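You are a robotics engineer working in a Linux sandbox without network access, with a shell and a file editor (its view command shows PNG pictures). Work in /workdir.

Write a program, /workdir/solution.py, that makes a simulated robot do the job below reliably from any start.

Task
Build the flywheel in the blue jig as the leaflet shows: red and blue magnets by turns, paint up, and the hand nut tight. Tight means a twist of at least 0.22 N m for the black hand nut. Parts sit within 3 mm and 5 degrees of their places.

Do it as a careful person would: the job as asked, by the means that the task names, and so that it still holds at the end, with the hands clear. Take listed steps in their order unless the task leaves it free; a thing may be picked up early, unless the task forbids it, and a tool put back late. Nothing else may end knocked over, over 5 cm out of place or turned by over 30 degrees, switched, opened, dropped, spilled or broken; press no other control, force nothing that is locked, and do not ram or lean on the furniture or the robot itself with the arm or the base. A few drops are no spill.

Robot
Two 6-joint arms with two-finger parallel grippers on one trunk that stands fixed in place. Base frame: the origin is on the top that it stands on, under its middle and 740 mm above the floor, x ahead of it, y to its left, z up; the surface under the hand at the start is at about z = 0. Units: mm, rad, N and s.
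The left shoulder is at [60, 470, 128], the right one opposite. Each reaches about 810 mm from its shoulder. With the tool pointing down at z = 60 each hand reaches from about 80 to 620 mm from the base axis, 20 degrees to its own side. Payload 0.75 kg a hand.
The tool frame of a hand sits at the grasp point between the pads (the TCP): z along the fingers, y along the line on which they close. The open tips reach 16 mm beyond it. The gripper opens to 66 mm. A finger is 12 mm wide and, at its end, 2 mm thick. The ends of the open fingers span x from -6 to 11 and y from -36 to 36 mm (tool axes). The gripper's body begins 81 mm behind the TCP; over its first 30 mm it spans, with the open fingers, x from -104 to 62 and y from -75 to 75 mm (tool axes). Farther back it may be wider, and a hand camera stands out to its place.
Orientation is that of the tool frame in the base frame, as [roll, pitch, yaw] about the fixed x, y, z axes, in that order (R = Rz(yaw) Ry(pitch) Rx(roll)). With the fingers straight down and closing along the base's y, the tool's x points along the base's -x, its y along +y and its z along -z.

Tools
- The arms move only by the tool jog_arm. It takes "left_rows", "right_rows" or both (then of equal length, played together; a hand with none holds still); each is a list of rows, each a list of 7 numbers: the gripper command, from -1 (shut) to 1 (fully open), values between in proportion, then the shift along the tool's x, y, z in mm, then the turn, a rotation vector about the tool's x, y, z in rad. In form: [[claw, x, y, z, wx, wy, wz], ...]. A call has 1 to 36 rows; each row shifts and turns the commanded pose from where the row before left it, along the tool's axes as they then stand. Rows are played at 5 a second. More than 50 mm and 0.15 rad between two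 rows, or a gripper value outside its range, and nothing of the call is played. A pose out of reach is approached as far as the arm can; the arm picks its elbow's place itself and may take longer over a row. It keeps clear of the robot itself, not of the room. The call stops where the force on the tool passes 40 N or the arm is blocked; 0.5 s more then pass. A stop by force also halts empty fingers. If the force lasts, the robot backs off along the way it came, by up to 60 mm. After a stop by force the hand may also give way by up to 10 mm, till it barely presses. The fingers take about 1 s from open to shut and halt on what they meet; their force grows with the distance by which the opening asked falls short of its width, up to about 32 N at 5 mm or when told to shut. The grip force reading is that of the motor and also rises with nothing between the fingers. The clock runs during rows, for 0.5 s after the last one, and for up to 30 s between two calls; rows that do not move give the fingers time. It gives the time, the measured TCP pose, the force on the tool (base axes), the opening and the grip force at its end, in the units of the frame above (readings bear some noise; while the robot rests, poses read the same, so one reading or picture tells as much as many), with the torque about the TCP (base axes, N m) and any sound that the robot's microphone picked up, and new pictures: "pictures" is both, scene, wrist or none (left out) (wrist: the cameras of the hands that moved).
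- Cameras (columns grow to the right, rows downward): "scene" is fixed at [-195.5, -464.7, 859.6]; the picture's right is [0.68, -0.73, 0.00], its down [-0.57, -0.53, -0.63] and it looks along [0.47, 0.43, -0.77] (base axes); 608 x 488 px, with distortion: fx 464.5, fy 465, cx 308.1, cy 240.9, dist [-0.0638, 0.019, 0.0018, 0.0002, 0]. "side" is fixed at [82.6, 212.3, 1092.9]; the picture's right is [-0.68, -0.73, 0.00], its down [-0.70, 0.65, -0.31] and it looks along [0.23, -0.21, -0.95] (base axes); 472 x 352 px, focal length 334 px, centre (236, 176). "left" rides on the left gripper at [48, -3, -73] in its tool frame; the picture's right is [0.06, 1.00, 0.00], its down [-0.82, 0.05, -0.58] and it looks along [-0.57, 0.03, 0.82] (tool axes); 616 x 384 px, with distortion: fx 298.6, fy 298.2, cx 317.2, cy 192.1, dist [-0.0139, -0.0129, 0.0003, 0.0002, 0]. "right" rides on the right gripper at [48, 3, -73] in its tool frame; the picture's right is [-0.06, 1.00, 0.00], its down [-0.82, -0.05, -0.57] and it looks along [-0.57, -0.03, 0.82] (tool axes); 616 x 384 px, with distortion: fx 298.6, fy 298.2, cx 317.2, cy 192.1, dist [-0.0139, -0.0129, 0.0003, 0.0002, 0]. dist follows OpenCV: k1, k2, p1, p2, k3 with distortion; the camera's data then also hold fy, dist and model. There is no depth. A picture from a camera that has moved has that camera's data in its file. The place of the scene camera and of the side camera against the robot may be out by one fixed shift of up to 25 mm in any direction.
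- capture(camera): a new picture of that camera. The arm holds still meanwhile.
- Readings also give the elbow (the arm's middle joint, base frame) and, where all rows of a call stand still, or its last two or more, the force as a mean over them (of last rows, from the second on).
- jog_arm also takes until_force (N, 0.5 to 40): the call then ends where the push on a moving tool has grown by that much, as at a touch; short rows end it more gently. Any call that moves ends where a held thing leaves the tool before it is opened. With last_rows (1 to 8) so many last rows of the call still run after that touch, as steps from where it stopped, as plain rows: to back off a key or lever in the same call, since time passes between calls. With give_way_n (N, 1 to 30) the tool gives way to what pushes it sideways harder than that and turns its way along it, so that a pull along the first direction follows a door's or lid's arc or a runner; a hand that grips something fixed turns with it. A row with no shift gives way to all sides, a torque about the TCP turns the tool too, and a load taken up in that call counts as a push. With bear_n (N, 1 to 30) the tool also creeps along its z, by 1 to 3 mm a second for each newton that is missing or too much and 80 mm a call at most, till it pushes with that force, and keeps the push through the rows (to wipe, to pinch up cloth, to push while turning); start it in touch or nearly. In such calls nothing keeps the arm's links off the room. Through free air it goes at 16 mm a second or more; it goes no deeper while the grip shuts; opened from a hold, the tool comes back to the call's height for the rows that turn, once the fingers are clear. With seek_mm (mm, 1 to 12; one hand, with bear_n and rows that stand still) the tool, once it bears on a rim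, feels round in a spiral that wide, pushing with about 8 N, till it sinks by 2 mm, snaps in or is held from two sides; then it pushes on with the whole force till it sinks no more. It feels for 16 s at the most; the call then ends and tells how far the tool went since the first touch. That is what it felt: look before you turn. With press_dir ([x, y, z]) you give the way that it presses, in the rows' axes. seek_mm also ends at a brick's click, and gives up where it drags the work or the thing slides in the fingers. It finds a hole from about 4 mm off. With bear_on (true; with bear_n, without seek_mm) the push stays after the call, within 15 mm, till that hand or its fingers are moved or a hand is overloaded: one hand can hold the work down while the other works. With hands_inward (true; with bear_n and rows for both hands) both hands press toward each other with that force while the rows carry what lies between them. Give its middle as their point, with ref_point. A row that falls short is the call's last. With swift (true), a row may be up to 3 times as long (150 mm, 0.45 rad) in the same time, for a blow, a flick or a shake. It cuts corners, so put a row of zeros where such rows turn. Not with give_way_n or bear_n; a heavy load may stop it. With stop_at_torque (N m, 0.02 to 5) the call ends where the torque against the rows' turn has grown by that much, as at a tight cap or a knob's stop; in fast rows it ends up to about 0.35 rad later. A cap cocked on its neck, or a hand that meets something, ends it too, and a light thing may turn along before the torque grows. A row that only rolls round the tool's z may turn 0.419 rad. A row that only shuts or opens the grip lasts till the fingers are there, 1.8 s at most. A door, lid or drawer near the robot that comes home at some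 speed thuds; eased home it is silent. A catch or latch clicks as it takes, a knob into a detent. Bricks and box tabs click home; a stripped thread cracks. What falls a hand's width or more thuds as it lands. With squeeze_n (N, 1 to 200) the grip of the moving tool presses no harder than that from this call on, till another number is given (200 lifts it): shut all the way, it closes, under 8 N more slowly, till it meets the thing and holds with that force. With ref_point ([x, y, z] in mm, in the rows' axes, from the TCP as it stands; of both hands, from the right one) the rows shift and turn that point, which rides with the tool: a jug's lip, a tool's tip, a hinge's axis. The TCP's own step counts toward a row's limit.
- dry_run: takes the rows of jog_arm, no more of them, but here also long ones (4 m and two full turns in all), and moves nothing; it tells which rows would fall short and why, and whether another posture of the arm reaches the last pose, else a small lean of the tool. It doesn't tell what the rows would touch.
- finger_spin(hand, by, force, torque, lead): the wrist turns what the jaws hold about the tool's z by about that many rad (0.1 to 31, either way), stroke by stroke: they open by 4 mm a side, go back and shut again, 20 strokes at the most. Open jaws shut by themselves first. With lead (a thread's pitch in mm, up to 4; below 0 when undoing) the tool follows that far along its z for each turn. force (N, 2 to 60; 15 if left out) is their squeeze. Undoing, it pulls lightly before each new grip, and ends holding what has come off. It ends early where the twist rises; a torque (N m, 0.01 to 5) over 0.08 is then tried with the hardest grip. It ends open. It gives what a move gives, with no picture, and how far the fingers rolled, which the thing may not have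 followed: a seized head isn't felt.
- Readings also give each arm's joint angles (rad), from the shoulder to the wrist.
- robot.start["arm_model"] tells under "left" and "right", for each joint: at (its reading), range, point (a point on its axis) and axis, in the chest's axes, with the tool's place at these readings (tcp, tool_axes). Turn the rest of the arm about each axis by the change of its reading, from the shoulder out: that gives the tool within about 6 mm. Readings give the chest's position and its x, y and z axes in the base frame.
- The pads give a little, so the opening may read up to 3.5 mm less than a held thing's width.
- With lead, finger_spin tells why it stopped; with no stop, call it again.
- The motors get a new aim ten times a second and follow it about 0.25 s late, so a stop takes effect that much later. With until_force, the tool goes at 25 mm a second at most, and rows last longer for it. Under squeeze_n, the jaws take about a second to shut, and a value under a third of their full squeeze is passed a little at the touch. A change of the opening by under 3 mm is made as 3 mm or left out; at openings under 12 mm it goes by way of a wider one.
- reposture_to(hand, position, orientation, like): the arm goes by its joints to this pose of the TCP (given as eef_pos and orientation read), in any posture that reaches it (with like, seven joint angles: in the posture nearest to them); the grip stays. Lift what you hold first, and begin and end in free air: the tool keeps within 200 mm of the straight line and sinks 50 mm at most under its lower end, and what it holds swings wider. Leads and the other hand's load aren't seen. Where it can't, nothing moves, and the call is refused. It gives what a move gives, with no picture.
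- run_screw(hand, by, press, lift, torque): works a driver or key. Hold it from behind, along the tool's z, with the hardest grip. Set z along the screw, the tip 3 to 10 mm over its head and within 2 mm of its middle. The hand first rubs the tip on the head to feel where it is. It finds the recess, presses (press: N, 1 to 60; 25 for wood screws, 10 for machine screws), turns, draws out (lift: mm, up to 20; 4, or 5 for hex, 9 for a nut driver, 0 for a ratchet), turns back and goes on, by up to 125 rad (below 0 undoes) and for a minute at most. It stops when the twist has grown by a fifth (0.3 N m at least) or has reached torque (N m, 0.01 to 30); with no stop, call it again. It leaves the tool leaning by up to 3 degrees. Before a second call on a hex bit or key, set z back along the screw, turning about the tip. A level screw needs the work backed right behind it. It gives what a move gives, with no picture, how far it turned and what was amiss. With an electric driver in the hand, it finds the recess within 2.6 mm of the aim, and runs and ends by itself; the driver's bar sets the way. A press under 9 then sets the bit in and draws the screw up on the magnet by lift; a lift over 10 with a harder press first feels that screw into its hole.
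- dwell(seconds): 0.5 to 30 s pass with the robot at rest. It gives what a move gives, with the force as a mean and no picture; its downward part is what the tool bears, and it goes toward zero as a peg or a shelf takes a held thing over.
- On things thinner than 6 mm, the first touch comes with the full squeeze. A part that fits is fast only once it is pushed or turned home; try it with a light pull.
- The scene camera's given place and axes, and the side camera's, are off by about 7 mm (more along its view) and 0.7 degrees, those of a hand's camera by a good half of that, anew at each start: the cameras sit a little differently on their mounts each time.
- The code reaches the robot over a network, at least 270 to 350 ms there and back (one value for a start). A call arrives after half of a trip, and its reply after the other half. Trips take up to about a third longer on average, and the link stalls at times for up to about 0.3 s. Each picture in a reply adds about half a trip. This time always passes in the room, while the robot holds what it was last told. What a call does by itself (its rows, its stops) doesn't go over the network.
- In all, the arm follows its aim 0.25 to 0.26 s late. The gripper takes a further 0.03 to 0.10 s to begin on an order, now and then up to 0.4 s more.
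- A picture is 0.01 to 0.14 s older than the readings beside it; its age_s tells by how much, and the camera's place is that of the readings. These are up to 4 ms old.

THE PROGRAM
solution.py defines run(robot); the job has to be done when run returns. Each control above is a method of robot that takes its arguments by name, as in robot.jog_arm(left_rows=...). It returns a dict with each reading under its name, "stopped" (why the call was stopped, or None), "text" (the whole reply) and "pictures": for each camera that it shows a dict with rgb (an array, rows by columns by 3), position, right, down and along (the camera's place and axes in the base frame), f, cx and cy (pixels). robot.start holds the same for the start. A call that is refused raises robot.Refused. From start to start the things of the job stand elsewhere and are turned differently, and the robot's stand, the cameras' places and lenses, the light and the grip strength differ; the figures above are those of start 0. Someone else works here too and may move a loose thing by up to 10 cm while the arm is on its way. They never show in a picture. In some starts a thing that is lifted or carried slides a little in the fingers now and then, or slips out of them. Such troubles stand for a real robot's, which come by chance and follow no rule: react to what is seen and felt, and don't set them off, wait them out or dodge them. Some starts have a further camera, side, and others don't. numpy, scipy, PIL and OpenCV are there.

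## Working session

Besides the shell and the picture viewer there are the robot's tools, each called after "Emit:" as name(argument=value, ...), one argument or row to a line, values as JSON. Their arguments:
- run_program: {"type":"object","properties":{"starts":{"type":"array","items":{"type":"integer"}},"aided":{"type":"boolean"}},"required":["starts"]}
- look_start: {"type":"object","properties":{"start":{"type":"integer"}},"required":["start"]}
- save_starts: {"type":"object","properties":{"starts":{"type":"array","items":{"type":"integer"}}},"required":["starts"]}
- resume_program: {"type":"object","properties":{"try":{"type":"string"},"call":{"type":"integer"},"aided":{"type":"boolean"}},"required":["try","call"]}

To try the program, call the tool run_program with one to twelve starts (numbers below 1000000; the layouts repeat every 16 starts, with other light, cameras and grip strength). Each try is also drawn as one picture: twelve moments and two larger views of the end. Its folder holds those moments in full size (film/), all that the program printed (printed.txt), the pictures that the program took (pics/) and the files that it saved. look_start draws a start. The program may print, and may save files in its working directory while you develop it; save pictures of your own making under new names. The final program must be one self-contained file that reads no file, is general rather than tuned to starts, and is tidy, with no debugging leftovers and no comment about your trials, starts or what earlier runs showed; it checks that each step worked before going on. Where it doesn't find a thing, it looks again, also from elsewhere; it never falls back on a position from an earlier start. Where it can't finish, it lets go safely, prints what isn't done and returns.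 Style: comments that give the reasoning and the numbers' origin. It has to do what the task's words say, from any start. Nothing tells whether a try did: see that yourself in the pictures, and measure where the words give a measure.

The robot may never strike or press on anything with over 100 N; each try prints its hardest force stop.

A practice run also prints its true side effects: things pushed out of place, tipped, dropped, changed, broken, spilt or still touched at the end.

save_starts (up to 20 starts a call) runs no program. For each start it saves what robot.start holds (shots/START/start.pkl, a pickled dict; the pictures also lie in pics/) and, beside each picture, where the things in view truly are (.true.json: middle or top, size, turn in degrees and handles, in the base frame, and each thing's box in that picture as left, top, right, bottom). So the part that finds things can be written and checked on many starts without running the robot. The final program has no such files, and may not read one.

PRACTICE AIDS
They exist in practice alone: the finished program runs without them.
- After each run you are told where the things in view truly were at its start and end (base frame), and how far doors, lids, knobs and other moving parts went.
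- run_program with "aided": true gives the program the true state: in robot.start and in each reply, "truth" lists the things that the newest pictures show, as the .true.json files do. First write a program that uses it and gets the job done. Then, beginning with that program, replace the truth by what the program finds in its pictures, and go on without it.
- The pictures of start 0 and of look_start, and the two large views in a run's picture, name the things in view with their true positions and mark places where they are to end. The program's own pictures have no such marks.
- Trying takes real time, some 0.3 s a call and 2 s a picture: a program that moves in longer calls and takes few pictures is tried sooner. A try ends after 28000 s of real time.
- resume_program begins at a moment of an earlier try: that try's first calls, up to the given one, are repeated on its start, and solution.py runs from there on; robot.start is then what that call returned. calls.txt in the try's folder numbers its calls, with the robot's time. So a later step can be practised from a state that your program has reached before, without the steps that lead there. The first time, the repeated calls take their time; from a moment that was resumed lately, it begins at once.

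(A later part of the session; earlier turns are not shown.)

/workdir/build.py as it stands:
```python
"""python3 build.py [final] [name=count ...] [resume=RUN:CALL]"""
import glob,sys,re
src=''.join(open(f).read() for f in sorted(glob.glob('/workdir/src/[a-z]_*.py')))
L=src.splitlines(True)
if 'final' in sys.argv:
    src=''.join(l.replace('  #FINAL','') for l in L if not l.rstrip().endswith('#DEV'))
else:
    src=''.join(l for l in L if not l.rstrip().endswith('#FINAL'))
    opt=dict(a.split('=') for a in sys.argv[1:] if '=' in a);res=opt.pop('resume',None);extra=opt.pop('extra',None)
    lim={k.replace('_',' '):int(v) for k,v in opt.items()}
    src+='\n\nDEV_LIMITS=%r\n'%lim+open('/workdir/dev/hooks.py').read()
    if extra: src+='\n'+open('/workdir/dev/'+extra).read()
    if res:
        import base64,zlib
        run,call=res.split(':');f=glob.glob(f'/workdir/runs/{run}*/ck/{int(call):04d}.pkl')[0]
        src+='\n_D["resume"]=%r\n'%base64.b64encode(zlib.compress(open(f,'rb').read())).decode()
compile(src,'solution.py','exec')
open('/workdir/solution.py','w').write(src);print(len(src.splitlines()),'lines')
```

```bash
cd /workdir; cat src/c_vision.py; cat dev/hooks.py | head -150
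```

```text
# ------------------------------------------------------------------ vision

DIRECTIONS = 8
# Hue (degrees: middle, half width), least saturation, and brightness (least, most) relative to the table.
COLOURS = {"red": (0, 11, .5, .15, 9), "orange": (22, 11, .6, .2, 9), "brass": (47, 14, .35, .2, 9),
           "green": (140, 30, .3, .12, 9), "blue": (218, 22, .27, .14, 9),
           "cream": (58, 25, .1, .6, 1.5), "black": (0, 360, -1, -1, .33), "grey": (0, 360, -1, .08, .72)}
# How far (px) from the model an edge is looked for, round by round.
FINE, COARSE = (2.5, 2, 1.5, 1.2, 1, .8, .8), (6, 5, 4, 3, 2.5, 2, 1.5, 1.2, 1, .8, .8)


def sample(image, uv):
    """The image's values at pixel positions of any shape, interpolated; 0 outside it."""
    flat = uv.reshape(-1, 2).astype(np.float32)
    rows = np.vstack([flat, np.zeros((256 - len(flat) % 256, 2), np.float32)]).reshape(-1, 256, 2)
    values = cv2.remap(image, rows, None, cv2.INTER_LINEAR).reshape(rows.shape[0] * 256, -1)
    return values[:len(flat)].reshape(uv.shape[:-1] + image.shape[2:])


def step_up(value, at, width):
    return np.clip((value - at) / width + .5, 0, 1)


class Picture:
    """One picture with its lens, and what is worked out from it. `pose` is the camera's, and
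    `free` marks the pixels that the fingers don't cover."""

    def __init__(self, data):
        self.rgb = data["rgb"]
        self.focal = np.array([data["f"], data.get("fy", data["f"])], float)
        self.centre = np.array([data["cx"], data["cy"]], float)
        self.lens = np.array(data.get("dist", np.zeros(5)), float)
        self.pose = shift(*data["position"])
        self.pose[:3, :3] = Rotation.from_matrix(np.array([data["right"], data["down"], data["along"]]).T).as_matrix()
        self.free = np.ones(self.rgb.shape[:2], np.uint8)
        self.maps = {}

    def forget(self):
        """Drops what is quickly worked out again, to save memory."""
        self.maps = {}
        for name in ("gradients", "hsv"):
            self.__dict__.pop(name, None)

    def pixels(self, points):
        """Where points given in the camera's frame show."""
        x = points[..., :2] / np.maximum(points[..., 2:], 1)
        r2, k = np.minimum((x * x).sum(-1, keepdims=True), 2.5), self.lens
        x = x * (1 + k[0] * r2 + k[1] * r2 * r2) + 2 * x[..., :1] * x[..., 1:] * k[[2, 3]] + (r2 + 2 * x * x) * k[[3, 2]]
        return x * self.focal + self.centre

    def project(self, points):
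        return self.pixels(apply(inverse(self.pose), points))

    def rays(self, uv):
        """Lines of sight in the camera's frame, scaled to depth 1."""
        x = ((np.asarray(uv, float) - self.centre) / self.focal).reshape(-1, 1, 2)
        x = cv2.undistortPoints(x, np.eye(3), self.lens).reshape(np.shape(uv))
        return np.concatenate([x, np.ones(x.shape[:-1] + (1,))], -1)

    def ground(self, uv, z):
        """Where the lines of sight through these pixels meet the height z."""
        rays = self.rays(uv) @ self.pose[:3, :3].T
        return self.pose[:3, 3] + rays * (z - self.pose[2, 3]) / np.minimum(rays[..., 2:], -1e-3)

    def inside(self, uv, border=3):
        return ((uv > border) & (uv < np.array(self.rgb.shape[1::-1]) - 1 - border)).all(-1)

    def sees(self, points):
        uv = self.project(points)
        return self.inside(uv) & (sample(self.free, uv) > 0)

    def cover(self, corners, mask=None, grow=2):
        """Clears the mask (by default `free`) over the convex body with these corners, given in the camera's frame."""
        corners = corners[corners[:, 2] > 8]
        if len(corners) > 2:
            hull = cv2.convexHull(np.clip(self.pixels(corners), -5e3, 5e3).round().astype(np.int32))
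            cv2.fillConvexPoly(self.free if mask is None else mask, hull, 0)
            cv2.polylines(self.free if mask is None else mask, [hull], True, 0, 2 * grow + 1)

    @cached_property
    def gradients(self):
        """Colour gradients (x, y) at a fine and a coarse scale. Shadows and stains are as steep
        at both, true edges only at the fine one."""
        image = self.rgb.astype(np.float32)
        blurred = [cv2.GaussianBlur(image, (0, 0), sigma) for sigma in (.6, 2.5)]
        return [[cv2.Sobel(b, -1, dx, 1 - dx, scale=1 / 8) for dx in (1, 0)] for b in blurred]

    @cached_property
    def faintest(self):
        """The gradient that counts as half an edge: a little over the grain of this camera."""
        grain = np.median(abs(self.gradients[0][0][::4, ::4] - self.gradients[1][0][::4, ::4]))
        return max(.7, 2.2 * grain)

    @cached_property
    def edge_maps(self):
        """For each direction of the normal, how surely (0 to 255) a sharp edge runs within a pixel."""
        strengths = []
        x, y = np.meshgrid(np.arange(-3., 4), np.arange(-3., 4))
        mean = np.full((1, 3), 1 / 3)
        for a in np.arange(DIRECTIONS) * np.pi / DIRECTIONS:
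            c, s = np.cos(a), np.sin(a)
            along = np.exp(-(x * c + y * s) ** 2 / .4 - (y * c - x * s) ** 2 / 4).astype(np.float32)
            fine, coarse = (cv2.addWeighted(gx, c, gy, s, 0) for gx, gy in self.gradients)
            fine = cv2.filter2D(fine, -1, along / along.sum())
            strengths.append([cv2.sqrt(cv2.transform(g * g, mean)) for g in (fine, coarse)])
        strongest = np.max([fine for fine, _ in strengths], 0) + 1e-3
        maps = []
        for fine, coarse in strengths:
            sharp = np.maximum(fine - coarse, 0) ** 2
            aligned = np.square(np.square(np.square(fine / strongest)))
            sure = 255 * aligned * sharp / (sharp + self.faintest ** 2)
            maps.append(cv2.GaussianBlur(cv2.dilate(sure, np.ones((3, 3))) * .6 + sure * .4, (0, 0), .6).astype(np.uint8))
        return np.array(maps)

    @cached_property
    def hsv(self):
        """Hue, saturation and brightness, with the table (the common pale colour) taken as white."""
        some = self.rgb[::6, ::6][self.free[::6, ::6] > 0].astype(np.float32)
        level = some.max(1)
        pale = some[(some.min(1) > .7 * level) & (level >= np.median(level))]
        white = np.median(pale, 0) if len(pale) > 30 else np.full(3, 170)
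        return cv2.cvtColor(cv2.blur(self.rgb, (3, 3)).astype(np.float32) / white.astype(np.float32), cv2.COLOR_RGB2HSV)

    def colour(self, name):
        """How surely (0 to 255) each pixel has that colour."""
        if name not in self.maps:
            middle, half, least, darkest, brightest = COLOURS[name]
            hue, saturation, value = cv2.split(self.hsv)
            sure = (step_up(-abs(wrapped(hue - middle, 360)), -half, 8) * step_up(saturation, least, .15)
                    * step_up(value, darkest, .08) * step_up(-value, -brightest, .15))
            if least < 0:  # the neutral tones; the colour of very dark pixels is mostly grain
                sure *= step_up(-saturation * value, -.13, .08)
            self.maps[name] = (255 * sure).astype(np.uint8)
        return self.maps[name]


class Sighting:
    """A rigid group of shapes in one picture.

    `camera` is the camera's pose in the frame in which poses are given (the table's, or the tool's
    for a held part). `members` are (shape, pose in the group) and `screens` (shape, pose) are things
    that may hide them. For a held part the fingers are among the screens, as some of it is in front."""

    def __init__(self, picture, camera, members, screens=(), held=False):
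        self.picture, self.to_camera, self.eye = picture, inverse(camera), camera[:3, 3]
        self.members = [(members, np.eye(4))] if isinstance(members, Shape) else members
        self.screens, self.held = screens, held
        self.middle = apply(self.members[0][1], self.members[0][0].middle)
        self.radius = self.members[0][0].radius

    def unhidden(self, pose, points):
        """Which of these points of the group show."""
        world = apply(pose, points)
        shown = np.ones(len(points), bool)
        for shape, place in [(s, pose @ p) for s, p in self.members] + list(self.screens):
            back = inverse(place)
            shown &= ~shape.hides(apply(back, world), apply(back, self.eye))
        return shown

    def edges(self, pose):
        eye = apply(inverse(pose), self.eye)
        edges = np.vstack([carried(p, s.outline(apply(inverse(p), eye))) for s, p in self.members])
        end_on = abs((unit(eye - edges[:, :3]) * edges[:, 3:]).sum(1)) > .97
        return edges[self.unhidden(pose, edges[:, :3]) & ~end_on]

    def spots(self, pose):
        found = []
        for shape, place in self.members:
            for colour, points in shape.spots.items():
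                points = apply(place, points)
                found.append((colour, points[self.unhidden(pose, points)]))
        return found

    def drawn(self, pose, edges):
        """Pixel positions and normals of edges."""
        M = self.to_camera @ pose
        uv = self.picture.pixels(apply(M, edges[:, :3]))
        along = unit(self.picture.pixels(apply(M, edges[:, :3] + .1 * edges[:, 3:])) - uv)
        return uv, along[:, ::-1] * (-1, 1)

    def usable(self, uv):
        return self.picture.inside(uv) & (self.held | (sample(self.picture.free, uv) > 0))

    def slide(self, pose, reach):
        """Slides the group's image by up to `reach` mm. Returns the best likeness (0 to 1) and the pose for it."""
        picture, M = self.picture, self.to_camera @ pose
        middle = apply(M, self.middle)
        r = int(np.clip(reach * picture.focal[0] / max(middle[2], 30), 1, 90))
        stride = 1 + r // 24
        uv, normals = self.drawn(pose, self.edges(pose))
        bins = np.round(np.arctan2(normals[:, 1], normals[:, 0]) * DIRECTIONS / np.pi).astype(int) % DIRECTIONS
        edge_terms = [(picture.edge_maps[k], uv[bins == k]) for k in range(DIRECTIONS)]
        colour_terms = [(picture.colour(c), picture.pixels(apply(M, p))) for c, p in self.spots(pose)]
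        likeness = self.mean_of(edge_terms, r, stride)
        if colour_terms:
            likeness = likeness * (.25 + .75 * self.mean_of(colour_terms, r, stride))
        row, column = np.unravel_index(likeness.argmax(), likeness.shape)
        ray = picture.rays(picture.pixels(middle) + stride * np.array([column, row]) - r)
        # A held part keeps its distance from the camera, a resting one its height.
        level = UP if self.held else self.to_camera[:3, 2]
        move = ray * (middle @ level) / (ray @ level + 1e-9) - middle
        return likeness.max(), shift(*self.to_camera[:3, :3].T @ move) @ pose

    def mean_of(self, terms, r, stride):
        """For each shift, the mean of the maps under their points. A point that can't be seen counts
        as a little against, so that a mere corner that happens to fit doesn't win."""
        height, width = self.picture.free.shape
        steps = np.arange(-r, r + 1, stride)
        (total, seen), count = np.zeros((2, len(steps), len(steps))), 0
        for image, uv in terms:
            count += len(uv)
            if len(uv):
                u, v = (np.clip(uv[:, i], -999, 1999).round().astype(int)[:, None] + steps for i in (0, 1))
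                ok = ((v >= 2) & (v < height - 2))[:, :, None] & ((u >= 2) & (u < width - 2))[:, None, :]
                index = np.clip(v, 0, height - 1)[:, :, None] * width + np.clip(u, 0, width - 1)[:, None, :]
                if not self.held:
                    ok &= self.picture.free.take(index) > 0
                total += (image.take(index) * ok).sum(0) / 255
                seen += ok.sum(0)
        return total / (.75 * seen + .25 * count + 1)

    def search(self, poses, reach, keep=1):
        """The likeliest of the poses, each slid into place, as (likeness, pose), best first.
        The look of a thing changes as it slides, so the better ones are drawn anew and slid again."""
        found = sorted((self.slide(pose, reach) for pose in poses), key=lambda f: -f[0])
        if reach > 4:
            found = sorted((self.slide(pose, 3) for _, pose in found[:max(keep, 8)]), key=lambda f: -f[0])
        return found[:keep]

    def match(self, uv, normals, tolerance):
        """For each model point, the way along its normal to the likeliest edge, and its weight (0 to 1)."""
        steps = np.arange(-1, 1.01, 1 / round(5 * max(tolerance, 1))) * 2.5 * max(tolerance, 1)
        at = uv[:, None] + normals[:, None] * steps[:, None]
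        along = normals[:, None, ::-1] * (-1.2, 1.2)

        def slope(gradient, points):
            return sample(gradient[0], points) * normals[:, None, :1] + sample(gradient[1], points) * normals[:, None, 1:]

        fine = norm(sum(slope(self.picture.gradients[0], at + k * along) for k in (-1, 0, 1))) / 3 ** 1.5
        coarse = norm(slope(self.picture.gradients[1], at)) / 3 ** .5
        before, peak, after = fine[:, :-2], fine[:, 1:-1], fine[:, 2:]
        between = np.clip(.5 * (before - after) / np.minimum(before - 2 * peak + after, -1e-6), -1, 1)
        offsets = steps[1:-1] + between * (steps[1] - steps[0])
        sharp = np.maximum(peak - coarse[:, 1:-1], 0) ** 2
        weights = ((peak >= before) & (peak > after)) * np.exp(-.5 * (offsets / tolerance) ** 2)
        weights *= sharp / (sharp + (1.5 * self.picture.faintest) ** 2)
        best = np.arange(len(uv)), weights.argmax(1)
        return offsets[best], weights[best]

    def refine(self, pose, sigma, prior=None, tolerances=FINE):
        """Fits the edges, starting at `pose`, while `sigma` holds the group near `prior`."""
        prior = pose if prior is None else prior
        fit, edges = Fit(pose), None
        for i, tolerance in enumerate(tolerances):
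            if i % 3 == 0:
                edges = self.edges(pose)
                shown = len(edges)
                edges = edges[self.usable(self.drawn(pose, edges)[0])]
            if len(edges) < 8:
                return Fit(pose)
            uv, normals = self.drawn(pose, edges)
            offsets, weights = self.match(uv, normals, tolerance)
            points = apply(pose, edges[:, :3])
            moved = self.picture.pixels(apply(self.to_camera, points + .01 * np.eye(3)[:, None]))
            by_shift = ((moved - uv) * normals).sum(-1).T / .01
            J = np.c_[by_shift, np.cross(points - apply(pose, self.middle), by_shift)]
            # Neighbouring points share their errors, so each counts as good to no better than the tolerance.
            weighted = J.T * weights / tolerance ** 2
            information, pull = weighted @ J, weighted @ offsets
            step = np.linalg.solve(information + np.diag(sigma ** -2.),
                                   pull + difference(pose, prior, self.middle) / sigma ** 2)
            pose = nudged(pose, step, self.middle)
            fit = Fit(pose, weights, len(edges) / shown, information, pull - information @ step)
        return fit

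    def best(self, poses, reach, sigma, keep=3):
        """The fit that the picture supports best, from the likeliest of these poses."""
        fits = [self.refine(pose, sigma, tolerances=COARSE[3:]) for _, pose in self.search(poses, reach, keep)]
        fit = max(fits, key=lambda f: f.evidence)
        fit.likeness = self.slide(fit.pose, .1)[0]
        return fit


class Fit:
    """A fitted pose; the share of the edges in view that were found (`support`), and the share of the
    edges that were in view (`seen`). `information` and `pull` keep what the picture alone says."""

    def __init__(self, pose, weights=np.zeros(1), seen=0., information=None, pull=None):
        self.pose, self.support, self.seen = pose, weights.mean(), seen
        self.evidence = (weights - .3).sum()  # an edge at a wrong place finds a weight of about 0.3
        self.information, self.pull, self.likeness = information, pull, 0.

    @property
    def mark(self):
        return self.likeness * self.support
# development hooks, appended to the program by build.py
import os, sys, time, pickle, traceback
np.set_printoptions(precision=2, suppress=True, linewidth=200)
_D = dict(t=0., n=0, out=None, snaps=[], truth={}, replay=False, calls=0)
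def pose_text(p):
    p = np.asarray(p)
    if p.shape == (4, 4): return "(%.1f %.1f %.1f t%.1f h%.1f)" % (*p[:3, 3], tilt(p) / DEG, heading(p) / DEG)
    return "[%.1f %.1f %.1f|%.1f %.1f %.1f]" % (*p[:3], *p[3:] / DEG)
def log(*a, level=1):
    if _D['out']: print(("%d %.0f" % (_D['calls'], _D['t'])) + (" ~" if level > 1 else ""), *a, file=_D['out'], flush=True)
def snap(tag, sighting, pose):
    if not _D['out'] or _D.get('nosnap'): return
    pic = sighting.picture; k = 2
    im = cv2.resize(pic.rgb[..., ::-1], None, fx=k, fy=k, interpolation=cv2.INTER_CUBIC)
    if pose is not None:
        uv = sighting.drawn(pose, sighting.edges(pose))[0]; uv = (uv[sighting.usable(uv)] + .5) * k - .5
        for u in uv: cv2.circle(im, (int(round(u[0])), int(round(u[1]))), 1, (255, 0, 255), -1)
        if len(uv):
            x0, y0 = np.maximum(uv.min(0) - 50, 0).astype(int); x1, y1 = (uv.max(0) + 50).astype(int); im = im[y0:y1, x0:x1]
    os.makedirs(_D['dir'] + '/snaps', exist_ok=True)
    cv2.imwrite(_D['dir'] + '/snaps/%04d_%s.jpg' % (_D['calls'], tag.replace(' ', '_')), im[::-1, ::-1], [cv2.IMWRITE_JPEG_QUALITY, 88])
def log_parts(job):
    for p in job.bench.loose: log("  part", p.kind.name, "%.2f" % p.likeness, pose_text(p.pose))
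class _Wrap:
    def __init__(s, robot):
        s.robot, s.start, s.Refused = robot, robot.start, robot.Refused
        s.f = None if _D['replay'] else open('replies.pkl', 'wb')
        if s.f: pickle.dump(('start', {}, robot.start), s.f)
    def __getattr__(s, name):
        def call(**kw):
            r = getattr(s.robot, name)(**kw); _D['calls'] += 1; _D['t'] = r.get('time_s', _D['t'])
            if s.f: pickle.dump((name, kw, r), s.f); s.f.flush()
            for t in r.get('truth') or []:
                key = (t['name'], *t['centre'], t.get('tilt'))
                if key not in _D['truth'] and _D['calls'] > 45: log("      truth", t['name'], t['centre'], 'yaw', t.get('yaw'), 'tilt', t.get('tilt'), level=2)
                _D['truth'][key] = 1
            return r
        return call
def dev_wrap(robot):
    if not _D['replay']: _D['out'] = open('out.txt', 'w'); _D['dir'] = '.'
    _D['c0'] = time.process_time()
    return _Wrap(robot)
def dev_end(job):
    log("END cpu %.0f" % (time.process_time() - _D['c0']))
    import resource
    print("t", _D['t'], "cpu %.0f" % (time.process_time() - _D['c0']), "MB", resource.getrusage(resource.RUSAGE_SELF).ru_maxrss // 1024)
def _state(job):
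    c, b = job.rig.calibration, job.bench
    def part(p):
        d = dict(p.__dict__); d['kind'] = p.kind.name; d['hold'] = p.hold and p.kind.holds.index(p.hold); return d
    return dict(calls=_D['calls'], cal=dict(c.__dict__), arms={h: dict(a.__dict__) for h, a in job.rig.arms.items()},
                fixtures=list(b.fixtures), leaflet=b.leaflet, lists={k: [part(p) for p in v] for k, v in b.__dict__.items() if isinstance(v, list)},
                doubtful={k: [part(p) for p in v] for k, v in b.doubtful.items()}, held=job.held and part(job.held), gripped=job.gripped and dict(job.gripped.__dict__),
                job={k: v for k, v in job.__dict__.items() if k not in ('robot', 'rig', 'bench', 'planner', 'held', 'gripped')})
def dev_checkpoint(job, troubled):
    if _D['t'] > DEV_LIMITS.get('time', 1e9): raise Defeat('dev: time')
    if troubled or _D['replay']: return
    os.makedirs('ck', exist_ok=True)
    try: pickle.dump(_state(job), open('ck/%04d.pkl' % _D['calls'], 'wb'))
    except Exception as e: log('no checkpoint', e)
def dev_load(job, s):
    def part(d):
        k = KINDS[d['kind']]; p = Part(k, None); p.__dict__.update(d); p.kind = k; p.hold = None if d['hold'] is None else k.holds[d['hold']]; return p
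    job.rig.calibration.__dict__.update(s['cal']); _D['calls'] = s['calls']
    for h, a in job.rig.arms.items(): a.__dict__.update(s['arms'][h])
    job.bench.fixtures = {n: {'jig': JIG, 'magnet rack': MAGNET_RACK, 'rivet rack': RIVET_RACK}[n] for n in s['fixtures']}
    job.bench.leaflet = s['leaflet']
    for k, v in s['lists'].items(): setattr(job.bench, k, [part(d) for d in v])
    job.bench.doubtful.update({k: [part(d) for d in v] for k, v in s.get('doubtful', {}).items()})
    job.held = s['held'] and part(s['held']); job.__dict__.update(s['job'])
    if s.get('gripped'): job.gripped = Fit(None); job.gripped.__dict__.update(s['gripped'])
def dev_resume(job):
    if 'state' in _D: s = _D['state']
    elif 'resume' in _D:
        import base64, zlib
        s = pickle.loads(zlib.decompress(base64.b64decode(_D['resume'])))
    else: return False
    dev_load(job, s); return True
def dev_trouble(trouble):
    log("TROUBLE", trouble); _D['troubles'] = _D.get('troubles', 0) + 1
    if _D['troubles'] > DEV_LIMITS.get('troubles', 12): raise Defeat("dev: too many troubles")
```

```bash
cd /workdir; cat src/b_shapes.py | sed -n 1,300p
```

```text
# ------------------------------------------------------------------ shapes
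# All sizes were measured by fitting these models to close-ups from several sides.
# A part's origin is the middle of its underside, as it sits in the flywheel.

ANY_RADIUS = (0, 0, -1e4, 1e4)


def tube(r0, r1, z0, z1, x=0., y=0., cuts=()):
    """A solid is up to six planes (normal, offset) and a ring (middle, inner and outer radius)."""
    return [(0, 0, -1, -z0), (0, 0, 1, z1), *cuts], (x, y, r0 or -1e4, r1)


def block(x0, x1, y0, y1, z0, z1, place=np.eye(4)):
    normals = np.vstack([-np.eye(3), np.eye(3)]) @ place[:3, :3].T
    return np.c_[normals, np.array([-x0, -y0, -z0, x1, y1, z1]) + normals @ place[:3, 3]], ANY_RADIUS


def arc(r, z, x=0., y=0., span=(0, 2 * np.pi), step=3.):
    """Edges are rows of a point and the edge's direction there."""
    n = max(3, round(r * (span[1] - span[0]) / step))
    a = span[0] + (span[1] - span[0]) * (np.arange(n) + .5) / n
    return np.c_[x + r * np.cos(a), y + r * np.sin(a), np.full(n, z), -np.sin(a), np.cos(a), np.zeros(n)]


def line(a, b, step=3.):
    a, b = np.array(a, float), np.array(b, float)
    n = max(2, round(norm(b - a) / step))
    return np.c_[a + np.outer((np.arange(n) + .5) / n, b - a), np.tile(unit(b - a), (n, 1))]


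def rectangle(x0, x1, y0, y1, z, step=4.):
    corners = [(x0, y0, z), (x1, y0, z), (x1, y1, z), (x0, y1, z)]
    return np.vstack([line(corners[i - 1], corners[i], step) for i in range(4)])


def carried(M, edges):
    return np.c_[apply(M, edges[:, :3]), edges[:, 3:] @ M[:3, :3].T]


def repeated(edges, n, first=0.):
    return np.vstack([carried(rot(2, first + 2 * np.pi * k / n), edges) for k in range(n)])


class Shape:
    """Solids (for hiding and for collisions), sharp edges, and spots of known colour on the surface. The
    outlines of barrels (r, z0, z1) depend on the eye; so do those of brims (r, z), where a barrel tapers off."""
    screws, hollows = np.zeros((0, 3)), None  # the screws' heads, and the holes that the solids leave out

    def __init__(self, solids, edges=(), barrels=(), spots=None, brims=()):
        self.planes = np.tile([0, 0, 1, 1e4], (len(solids), 6, 1))
        for planes, (given, _) in zip(self.planes, solids):
            planes[:len(given)] = np.array(given) / norm(np.array(given)[:, :3])[:, None]
        self.rings = np.array([ring for _, ring in solids], float)
        self.edges = np.vstack([np.zeros((0, 6)), *edges])
        self.barrels, self.brims = barrels, brims
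        self.spots = {colour: np.array(points, float)[:, :3] for colour, points in (spots or {}).items()}
        points = self.edges[:, :3] if len(self.edges) else np.zeros((1, 3))
        self.corners, self.middle = points, (points.min(0) + points.max(0)) / 2
        self.radius = norm(points - self.middle).max() if len(self.edges) else np.inf

    @cached_property
    def bound(self):
        """The radius of a ball about the middle that holds all of it."""
        return max(self.radius, norm(self.corners - self.middle).max())

    @cached_property
    def core(self):
        """Points all through its inside."""
        points = grid(*(np.arange(low + .7, high, self.radius / 9) for low, high in zip(self.corners.min(0), self.corners.max(0))))
        return points[self.distance(points) < -.5]

    @cached_property
    def filled(self):
        """The same without its bores."""
        shape = copy(self)
        shape.rings = np.c_[self.rings[:, :2], np.full(len(self.rings), -1e4), self.rings[:, 3]]
        return shape

    def marked(self, edges):
        """The same with these edges alone."""
        shape = copy(self)
        shape.edges, shape.barrels, shape.spots = edges, (), {}
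        return shape

    def outline(self, eye):
        edges = [self.edges]
        for r, z0, z1 in self.barrels:
            half = np.arccos(min(r / (norm(eye[:2]) + 1e-9), 1))
            if half > .3:
                side = line((r, 0, z0), (r, 0, z1), max(1.2, r / 12))
                edges += [carried(rot(2, np.arctan2(eye[1], eye[0]) + a), side) for a in (-half, half)]
        if norm(eye[:2]) < .7 * eye[2]:
            edges += [arc(r, z, step=1) for r, z in self.brims]
        return np.vstack(edges)

    def distance(self, points):
        """Lower bound on the distance to the shape; negative inside it."""
        flat = points.reshape(-1, 3)
        best = np.full(len(flat), np.inf)
        for planes, (x, y, r0, r1) in zip(self.planes, self.rings):
            d = (planes[:, :3] @ flat.T - planes[:, 3:]).max(0)
            r = np.hypot(flat[:, 0] - x, flat[:, 1] - y)
            best = np.minimum(best, np.maximum(d, np.maximum(r - r1, r0 - r)))
        return best.reshape(points.shape[:-1])

    def hides(self, points, eye, skin=.12):
        """Whether the shape, less a skin so that it spares its own edges, lies between point and eye."""
        rays = eye - points
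        room = self.planes[..., 3:] - skin - self.planes[..., :3] @ points.T
        rate = self.planes[..., :3] @ rays.T + 1e-9
        t = room / rate
        enter = np.maximum(np.where(rate < 0, t, 0).max(1), 0)
        leave = np.minimum(np.where(rate > 0, t, 1).min(1), 1)
        start = points[:, :2] - self.rings[:, None, :2]
        a, b, c = (rays[:, :2] ** 2).sum(-1) + 1e-9, (start * rays[:, :2]).sum(-1), (start ** 2).sum(-1)
        first, last, least = (np.sqrt(abs(a * t * t + 2 * b * t + c))
                              for t in (enter, leave, np.clip(-b / a, enter, leave)))
        return ((enter < leave) & (least < self.rings[:, 3:] - skin)
                & (np.maximum(first, last) > self.rings[:, 2:3] + skin)).any(0)


def rivet_holes(r, z):
    return repeated(arc(r, z, 27, step=1.8), 6, 30 * DEG)


PLATE_TOP, DISC_TOP, SHAFT_TOP, STUD_TOP = 14., 30., 57., 86.5
JIG = Shape(
    [block(-80, 80, -80, 80, 0, PLATE_TOP), tube(0, 59.1, 0, DISC_TOP), tube(0, 12.8, 0, DISC_TOP + 3),
     tube(0, 8.5, 0, SHAFT_TOP - 2), tube(0, 4, 0, STUD_TOP - 1), tube(0, 3, 0, STUD_TOP),
     block(-11.2, 0, -2, 2, 0, DISC_TOP + 21)],
    [rectangle(-79.9, 79.9, -79.9, 79.9, PLATE_TOP, 6), arc(59.1, DISC_TOP, step=4), rivet_holes(3.8, DISC_TOP),
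     arc(3, STUD_TOP, step=1.5)],
    [(4, SHAFT_TOP + 3, STUD_TOP - 2)],
    spots={"blue": np.vstack([rectangle(-72, 72, -72, 72, PLATE_TOP, 24), repeated(arc(78, PLATE_TOP, span=(.6, 1), step=10), 4)])})
JIG.corners = np.vstack([JIG.corners, grid([-80, 80], [-80, 80], [0]), (0, 0, STUD_TOP)])
JIG.screws = grid([-71, 71], [-71, 71], [PLATE_TOP + 1])

PIN_HOLES = repeated(arc(2.45, 4, 39.2, step=1), 2)
CUP = Shape(
    [tube(52.2, 55.5, 0, 32), tube(53.6, 55, 0, 34), tube(13.4, 55.5, 0, 4)],
    [arc(55.3, 33.3, step=5), arc(53.4, 34, step=7), arc(55.3, .5, step=9), arc(13.4, 4), rivet_holes(3.4, 4), PIN_HOLES],
    [(55.5, 3, 31)], {"brass": np.vstack([arc(20, 4, step=12), arc(46, 4, step=20), arc(55.5, 17, step=20)])})

KEYWAY = np.vstack([line((-8.8, y, 24), (-11.7, y, 24), .7) for y in (-2.4, 2.4)] + [line((-11.7, -2.2, 24), (-11.7, 2.2, 24), .7)])
HUB = Shape(
    [tube(8.83, 36, 0, 5), tube(8.83, 15.45, 0, 24)],
    [arc(36.2, 5, step=4), arc(36.2, 0, step=5), rivet_holes(3.3, 5), arc(15.45, 24),
     arc(8.83, 24, span=(-2.85, 2.85), step=2), KEYWAY],
    [(15.45, 8, 23)], {"grey": np.vstack([arc(33, 5, step=14), arc(13.5, 24, step=10)])})

RIVET = Shape(
    [tube(0, 5.5, 17.5, 21.3), tube(0, 4.9, 17.5, 22), tube(0, 3, 4, 18), tube(0, 1.7, 0, 18)],
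    [arc(4.9, 22, step=1.1), arc(5.5, 17.5, step=1.5), arc(1.7, 0, step=2)],
    [(5.5, 17.7, 21), (3, 4, 17.5)], brims=[(3, 4)])

JIG.hollows = CUP.hollows = HUB.hollows = Shape([tube(0, 5.5, -9, 40, x, y) for x, y in apply(rot(2, np.arange(30, 360, 60) * DEG), (27, 0, 0))[:, :2]])

# The cage's ribs have a roof each, whose ridge is level with the rim. One solid makes two opposite ribs.
RIB = np.vstack([line((45.5, 0, 26), (51.4, 0, 26), 2)] + [line((51.4, s, 21.5), (51.4, y, z), step)
                                                          for s in (-2.4, 2.4) for y, z, step in ((s, 3, 4), (0, 26, 2))])
RIB_FACES = np.array([(0, s, rise, top) for s in (-1, 1) for rise, top in ((0, 2.4), (.53, 13.8))])
CAGE = Shape(
    [tube(42.6, 44.6, 0, 25), tube(43, 44, 0, 26), tube(42.6, 51.4, 0, 1.2)]
    + [tube(43, 51.4, 0, 26, cuts=RIB_FACES @ rot(2, (22.5 + 45 * k) * DEG)) for k in range(4)],
    [arc(51.4, 1.2, step=5), arc(44.1, 26, step=4), arc(42.9, 26, step=4), arc(42.6, 0, step=5), repeated(RIB, 8, 22.5 * DEG)],
    spots={"green": np.vstack([arc(42.6, 13, step=16), arc(43.6, 26, step=16), repeated(arc(44.6, 13, span=(-.2, .2)), 8),
                               repeated(line((47, 0, 26), (50, 0, 26)), 8, 22.5 * DEG)])})

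# A magnet is an arc of the ring that the eight make; its origin is the arc's middle and x points outward.
POCKET_RADIUS, MAGNET_ANGLE = 48.4, 18.55 * DEG


def magnet_shape(colour):
    a, x = MAGNET_ANGLE, -POCKET_RADIUS
    inner, outer = POCKET_RADIUS - 3, POCKET_RADIUS + 3
    edges = [arc(r, z, x, span=(-a, a), step=2.5) for r in (inner, outer) for z in (0, 11, 24)]
    spots = {colour: [arc(POCKET_RADIUS, 24, x, span=(-.9 * a, .9 * a), step=4)], "black": []}
    for name, z in ((colour, 20), (colour, 15), ("black", 7), ("black", 3)):
        spots[name] += [arc(r, z, x, span=(-.9 * a, .9 * a), step=6) for r in (inner, outer)]
    spots["black"].append(arc(POCKET_RADIUS, 0, x, span=(-.9 * a, .9 * a), step=4))
    for end in (-a, a):
        face = [line((inner, 0, z), (outer, 0, z), 2) for z in (0, 11, 24)]
        face += [line((r, 0, 0), (r, 0, 24), 2.5) for r in (inner, outer)]
        edges.append(carried(shift(x) @ rot(2, end), np.vstack(face)))
    ends = [(-np.sin(a), s * np.cos(a), 0, POCKET_RADIUS * np.sin(a)) for s in (-1, 1)]
    return Shape([tube(inner, outer, 0, 24, x, cuts=ends)], edges, spots={c: np.vstack(p) for c, p in spots.items()})


LINER = Shape(
    [tube(40, 42, 0, 15), tube(40.4, 47.5, 14.5, 16)],
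    [arc(47.5, 15.6, step=4), arc(40.4, 16, step=4), arc(40, 0, step=5), arc(41.6, 0, step=5)], [(42, 3, 13)])

BAR_END = np.arcsin(12 / 50.5)
BAR = Shape(
    [tube(4.4, 50.5, 0, 12, cuts=[(0, -1, 0, 12), (0, 1, 0, 12)])],
    [arc(4.4, z, step=1.5) for z in (0, 12)]
    + [repeated(np.vstack([line((-49, 12, z), (49, 12, z), 4), arc(50.5, z, span=(-BAR_END, BAR_END), step=2)]), 2)
       for z in (0, 12)],
    spots={"orange": np.vstack([rectangle(-45, 45, -8, 8, z, 12) for z in (0, 12)] + [rectangle(-49, 49, -12, 12, 6, 12)])})

# The nut's knob is a disc with six lobes, the first along x, over a brass boss.
NUT_RADIUS = 18.3
NUT = Shape(
    [tube(4.3, 15, 8, 22), tube(4, 8.5, 0, 9)]
    + [block(10, NUT_RADIUS - .3, -4, 4, 8, 22, rot(2, 60 * k * DEG)) for k in range(6)],
    [arc(4.3, 22, step=2), arc(8.5, 0)]
    + [repeated(arc(NUT_RADIUS, z, span=(-13 * DEG, 13 * DEG), step=1.8), 6) for z in (8, 22)]
    + [repeated(arc(6.55, z, 21.55, span=(130 * DEG, 230 * DEG), step=2), 6, 30 * DEG) for z in (8, 22)],
    spots={"black": np.vstack([arc(8, 22, step=8), arc(13, 22, step=8), arc(13, 8, step=8),
                               repeated(line((NUT_RADIUS, 0, 11), (NUT_RADIUS, 0, 19), 4), 6)])})


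def rack_shape(half_x, half_y, openings):
    """A tray with a flange at each end that is screwed down in its corners. Its hollows are 2.5 mm too wide, for errors."""
    ends, top = half_x + 17.7, RACK_TOP
    shape = Shape([block(-half_x, half_x, -half_y, half_y, 0, top), block(-ends, ends, -half_y, half_y, 0, FLANGE_TOP)],
                  [rectangle(-half_x, half_x, -half_y, half_y, top, 6), rectangle(-ends, ends, -half_y, half_y, FLANGE_TOP, 8),
                   *openings])
    shape.screws = np.c_[grid([9.5 - ends, ends - 9.5], [9 - half_y, half_y - 9]), np.full(4, FLANGE_TOP + 1)]
    boxes = [np.c_[edges[:, :2].min(0) - 2.5, edges[:, :2].max(0) + 2.5] for edges in openings]
    shape.hollows = Shape([block(*box.ravel(), 0, top) for box in boxes])
    return shape


RACK_TOP, FLANGE_TOP = 14., 5.
SLOTS, SOCKETS = grid([-63, -21, 21, 63], [-28, 28]), grid([-40, 0, 40], [-18, 18])
MAGNET_RACK = rack_shape(75, 52, [rectangle(x - 4.5, x + 4.5, y - 17.1, y + 17.1, RACK_TOP, 5) for x, y in SLOTS])
RIVET_RACK = rack_shape(52.1, 30, [arc(3.2, RACK_TOP, x, y, step=1.8) for x, y in SOCKETS])


def leaflet_shape(lean, half=210., height=310.):
    """The board on its wedge; the origin is the middle of its foot, x points away from the reader.
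    Its marks are the frame, the panels' lines and the dark blue jigs in the last two panels."""
    board = rot(1, lean)

    def strokes(*corners):
        return carried(board, np.vstack([line((0, *a), (0, *b), 7) for a, b in zip(corners, corners[1:])]))

    edges = [strokes((half, 190), (half, 4), (-half, 4), (-half, 190)), strokes((-4.5, 41), (-66.5, 18), (-95, 64)),
             strokes((-116, 14), (-185, 14), (-185, 83.5), (-116, 83.5), (-116, 14))]
    edges += [strokes((y, 12), (y, 188)) for y in (-101, 0, 101)] + [strokes((-202, z), (202, z)) for z in (100, 188)]
    blue = np.vstack([grid([0], [-122, -179], [21, 34, 63, 77]), [(0, -19, 42), (0, -62, 27), (0, -76, 46), (0, -86, 62)]])
    wedge = [(0, 0, -1, 0), (0, 0, 1, height * np.cos(lean)), (1, 0, 0, 190), (0, 1, 0, half), (0, -1, 0, half),
             (-np.cos(lean), 0, np.sin(lean), 0)]
    shape = Shape([(wedge, ANY_RADIUS)], edges, spots={"blue": apply(board, blue)})
    shape.corners = np.vstack([apply(board, grid([0], [-half, half], [0, height])), grid([190], [-half, half], [0])])
    return shape


LEAFLET_LEAN = 30 * DEG
LEAFLET = leaflet_shape(LEAFLET_LEAN)

# Fingers, in the tool frame: where the pads end, and how the faces slope back from there.
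TIP, PAD_NEAR, PAD_FAR, TIP_THICKNESS = 14.6, 9.1, -.9, 1.63
NEAR_SLOPE, FAR_SLOPE, OUTER_SLOPE, INNER_SLOPE = .197, .36, .457, .1
PAD_MIDDLE = (PAD_NEAR + PAD_FAR) / 2
FULL_OPENING = 66.


def finger_point(opening, side, near, outer, back):
    """A point `back` mm from the tip; `near` (the camera's side) and `outer` run from 0 to 1 across the blade."""
    x = near * (PAD_NEAR + NEAR_SLOPE * back) + (1 - near) * (PAD_FAR - FAR_SLOPE * back)
    y = outer * (TIP_THICKNESS + OUTER_SLOPE * back) + (1 - outer) * INNER_SLOPE * back
    return np.stack([x, side * (opening / 2 - .12 + y), TIP - back], -1)


def finger_shape(opening):
    solids, edges, y = [], [], opening / 2 - .12
    for s in (-1, 1):
        solids.append(([(0, 0, 1, TIP), (0, 0, -1, 66), (1, 0, NEAR_SLOPE, PAD_NEAR + NEAR_SLOPE * TIP),
                        (-1, 0, FAR_SLOPE, FAR_SLOPE * TIP - PAD_FAR), (0, -s, -INNER_SLOPE, -y - INNER_SLOPE * TIP),
                        (0, s, OUTER_SLOPE, y + TIP_THICKNESS + OUTER_SLOPE * TIP)], ANY_RADIUS))
        solids.append(block(-40, 27.5, *sorted((s * (y + 5), s * (y + 60))), -66, -36))  # the finger's root
        edges += [line(finger_point(opening, s, 0, 0, 0), finger_point(opening, s, 1, 0, 0), 1),
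                  line(finger_point(opening, s, 0, 0, 0), finger_point(opening, s, 0, 0, 45), 2),
                  line(finger_point(opening, s, 1, 1, 0), finger_point(opening, s, 1, 1, 35), 2)]
    return Shape(solids, edges)


def finger_hulls(opening):
    """Corners of convex bodies round what the camera sees of the fingers: a blade and a root each."""
    for side in (-1, 1):
        yield finger_point(opening, side, *grid([0, 1], [0, 1], [0, 66]).T)
        yield np.vstack([grid([-30, 27.5], side * (opening / 2 + np.array([8, 60])), [-55, -36]),
                         [finger_point(opening, side, near, 1, 28) for near in (0, 1)]])


def hand_points(opening):
    """Points all over the hand, for collisions. The body is a cross of the fingers' rail and
    the cameras' brackets, which spans what the robot's description says."""
    backs = [0, 2.5, 5, 8, 12, 16, 21, 27, 34, 42, 52, 66]
    blades = finger_point(opening, *grid([-1, 1], [0, .33, .67, 1], [0, 1], backs).T)
    roots = grid([-40, -18, 5, 27.5], np.outer([-1, 1], opening / 2 + np.array([6, 24, 42])).ravel(), [-36, -58])
    rail, brackets = grid([-24, 0, 24], range(-75, 76, 25), [-81, -115]), grid([-104, -78, -50, 45, 62], [-30, 0, 30], [-81, -115])
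    housings = np.vstack([grid([-135, -80], [-25, 25], [-112, -150]), grid([35, 66], [-22, 22], [-62])])
    wrist = grid([-45, 0, 45], [-45, 0, 45], [-160, -200, -240])
    return np.vstack([blades, roots, rail, brackets, housings, wrist])
```

```bash
cd /workdir; awk '$1>=440 && $1<=490' runs/022_start119/out.txt | grep -v "truth" | cut -c1-170 | head -90; cat dev/ck.py; cat dev/ed.py
```

```text
440 1408 ~    twist 0.30 q6 -0.789
441 1409 ~    twist 0.33 q6 -0.764
442 1410 ~    twist 0.30 q6 -0.738
443 1412 ~    twist 0.36 q6 -0.723
444 1413 ~    twist 0.35 q6 -0.692
445 1414 ~    twist 0.40 q6 -0.673
446 1415 ~    twist 0.36 q6 -0.642
447 1417 ~    twist 0.35 q6 -0.621
448 1418 ~    twist 0.43 q6 -0.597
449 1419 ~    twist 0.36 q6 -0.572
450 1420 ~    twist 0.45 q6 -0.552
451 1422 ~    twist 0.42 q6 -0.530
452 1423 ~    twist 0.41 q6 -0.506
453 1424 ~    twist 0.43 q6 -0.476
454 1425 ~    twist 0.41 q6 -0.455
455 1426 ~    twist 0.48 q6 -0.429
456 1428 ~    twist 0.45 q6 -0.412
457 1429 ~    twist 0.41 q6 -0.388
458 1430 ~    twist 0.47 q6 -0.360
459 1431 ~    twist 0.53 q6 -0.336
460 1432 ~    twist 0.51 q6 -0.311
460 1432    turned 2.18 twist 0.51
461 1434 trouble: the arm fell short
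461 1434 TROUBLE the arm fell short
462 1436 ~     move 4 miss [0.2 0.4 -3.6|0.5 0.3 0.0] dq [ 1.   9.  -1.7 -0.5  3.1  1. ] way [ 0. -1. -1.  0.  1.  0.] w 47.2
463 1439 ~     move 11 miss [-0.2 -2.3 0.8|-0.1 0.1 0.0] dq [-2.   4.9 -8.8 -2.   2.7 -1.8] way [-1. -1.  1.  1. -1. -1.] w 65.9
463 1439    jig 0.51 0.75 [-0.2 0.5 -0.1|0.3 0.7 -0.4]
463 1439    nut 0.36 [-1.0 0.4 -1.0|-0.4 -0.5 14.6]
464 1445 ~     move 25 miss [0.2 -0.2 0.9|-0.0 -0.1 0.0] dq [-0.5 -0.9 -1.6  1.4  0.9 -1.4] way [ 1.  1. -1. -1.  1. -1.] w 48.1
464 1445    jig 0.54 0.76 [-0.3 -0.1 -0.1|0.2 -0.1 -0.3]
465 1448 ~     move 5 miss [1.6 -1.8 2.3|-0.7 -0.4 0.3] dq [ 1.1 -3.5 -2.6  0.5 -7.7 -4.6] way [-0.8  1.   1.   1.  -1.   0.9] w 48.1
465 1448    stroke 0 [1.6 -1.8 2.4|-0.7 -0.4 0.3] nut -1.0
466 1449    grip 31.1 of 34.5
468 1452 ~    twist -0.22 q6 -2.408
469 1453 ~    twist 0.04 q6 -2.408
470 1454 ~    twist 0.25 q6 -2.407
471 1455 ~    twist 0.46 q6 -2.403
472 1456 ~    twist 0.52 q6 -2.389
473 1458 ~    twist 0.57 q6 -2.362
473 1458    turned 0.10 twist 0.57
474 1459 trouble: the arm fell short
474 1459 TROUBLE the arm fell short
475 1461 ~     move 4 miss [-0.1 1.4 -3.8|0.5 0.2 0.0] dq [ 0.7  4.3  6.5  1.  -2.3 -0.1] way [ 0. -1. -1.  0.  1.  0.] w 47.0
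476 1465 ~     move 14 miss [-0.2 -0.7 0.5|-0.1 0.3 0.2] dq [ 1.5  2.7 -7.6 -5.7  4.3 -0.5] way [-1.  1. -1.  1.  1.  1.] w 65.9
476 1465    jig 0.57 0.75 [-0.3 -0.1 -0.5|-0.0 0.4 -0.1]
476 1465    check seated 0.38 = 0.57 0.66, 1.00 [-0.8 -0.5 -0.6|0.2 -0.3 8.7] proud 0.37 = 0.56 0.67 [-0.7 -0.9 0.1|0.1 -1.5 8.5]
477 1466 ~     move 2 miss [-0.1 -0.1 1.5|0.0 0.0 0.2] dq [-0.   1.  -6.6 -0.3  6.3 -1. ] way [0. 0. 0. 0. 0. 0.] w 65.9
478 1471 ~     move 18 miss [2.5 -0.4 -2.6|-0.3 -0.0 -0.2] dq [  2.    8.8   1.4  -4.1 -11.1   5.9] way [ 1. -1.  1. -1.  1.  1.] w 65.9
478 1471 END cpu 116
"""job_at(run, call): job from the newest checkpoint <= call, with the readings and the view of that call"""
from core import *
from replay import records
import os
_log,_snap=log,snap
exec(open('/workdir/dev/hooks.py').read());_D['replay']=True
_R={}
def recs(run):
    if run not in _R: _R.clear();_R[run]=list(records(run))
    return _R[run]
class Fake: pass
def job_at(run,call,ck=None):
    R=recs(run);rb=Fake();rb.start=R[0][2];job=Builder(rb)
    cks=[int(os.path.basename(f)[:4]) for f in glob.glob(f'/workdir/runs/{run}/ck/*.pkl')]
    ck=ck or max([c for c in cks if c<=call] or [min(cks)])
    dev_load(job,pickle.load(open(glob.glob(f'/workdir/runs/{run}/ck/%04d.pkl'%ck)[0],'rb')))
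    r=R[call][2];h=next((h for h in SIDE if h+'_rows' in R[call][1]),job.hand);job.hand=h;job.rig.take_in(h,r);job.reply=r;_D['calls']=call
    return job
def pictured(run,a=0,b=10**9): return [i for i,r in enumerate(recs(run)) if a<=i<=b and i and r[2].get('pictures')]
import core as _core
_core.pose_text=pose_text
def sub(f,a,b):
    f='/workdir/src/'+[n for n in __import__('os').listdir('/workdir/src') if n.startswith(f+'_')][0] if len(f)==1 else f
    s=open(f).read();assert s.count(a)==1,(f,a,s.count(a));open(f,'w').write(s.replace(a,b))
def between(f,a,b,new):
    f='/workdir/src/'+[n for n in __import__('os').listdir('/workdir/src') if n.startswith(f+'_')][0] if len(f)==1 else f
    s=open(f).read();assert s.count(a)==1,(f,a,s.count(a));i=s.index(a);j=s.index(b,i+len(a)) if b else len(s);open(f,'w').write(s[:i]+new+s[j:])
```

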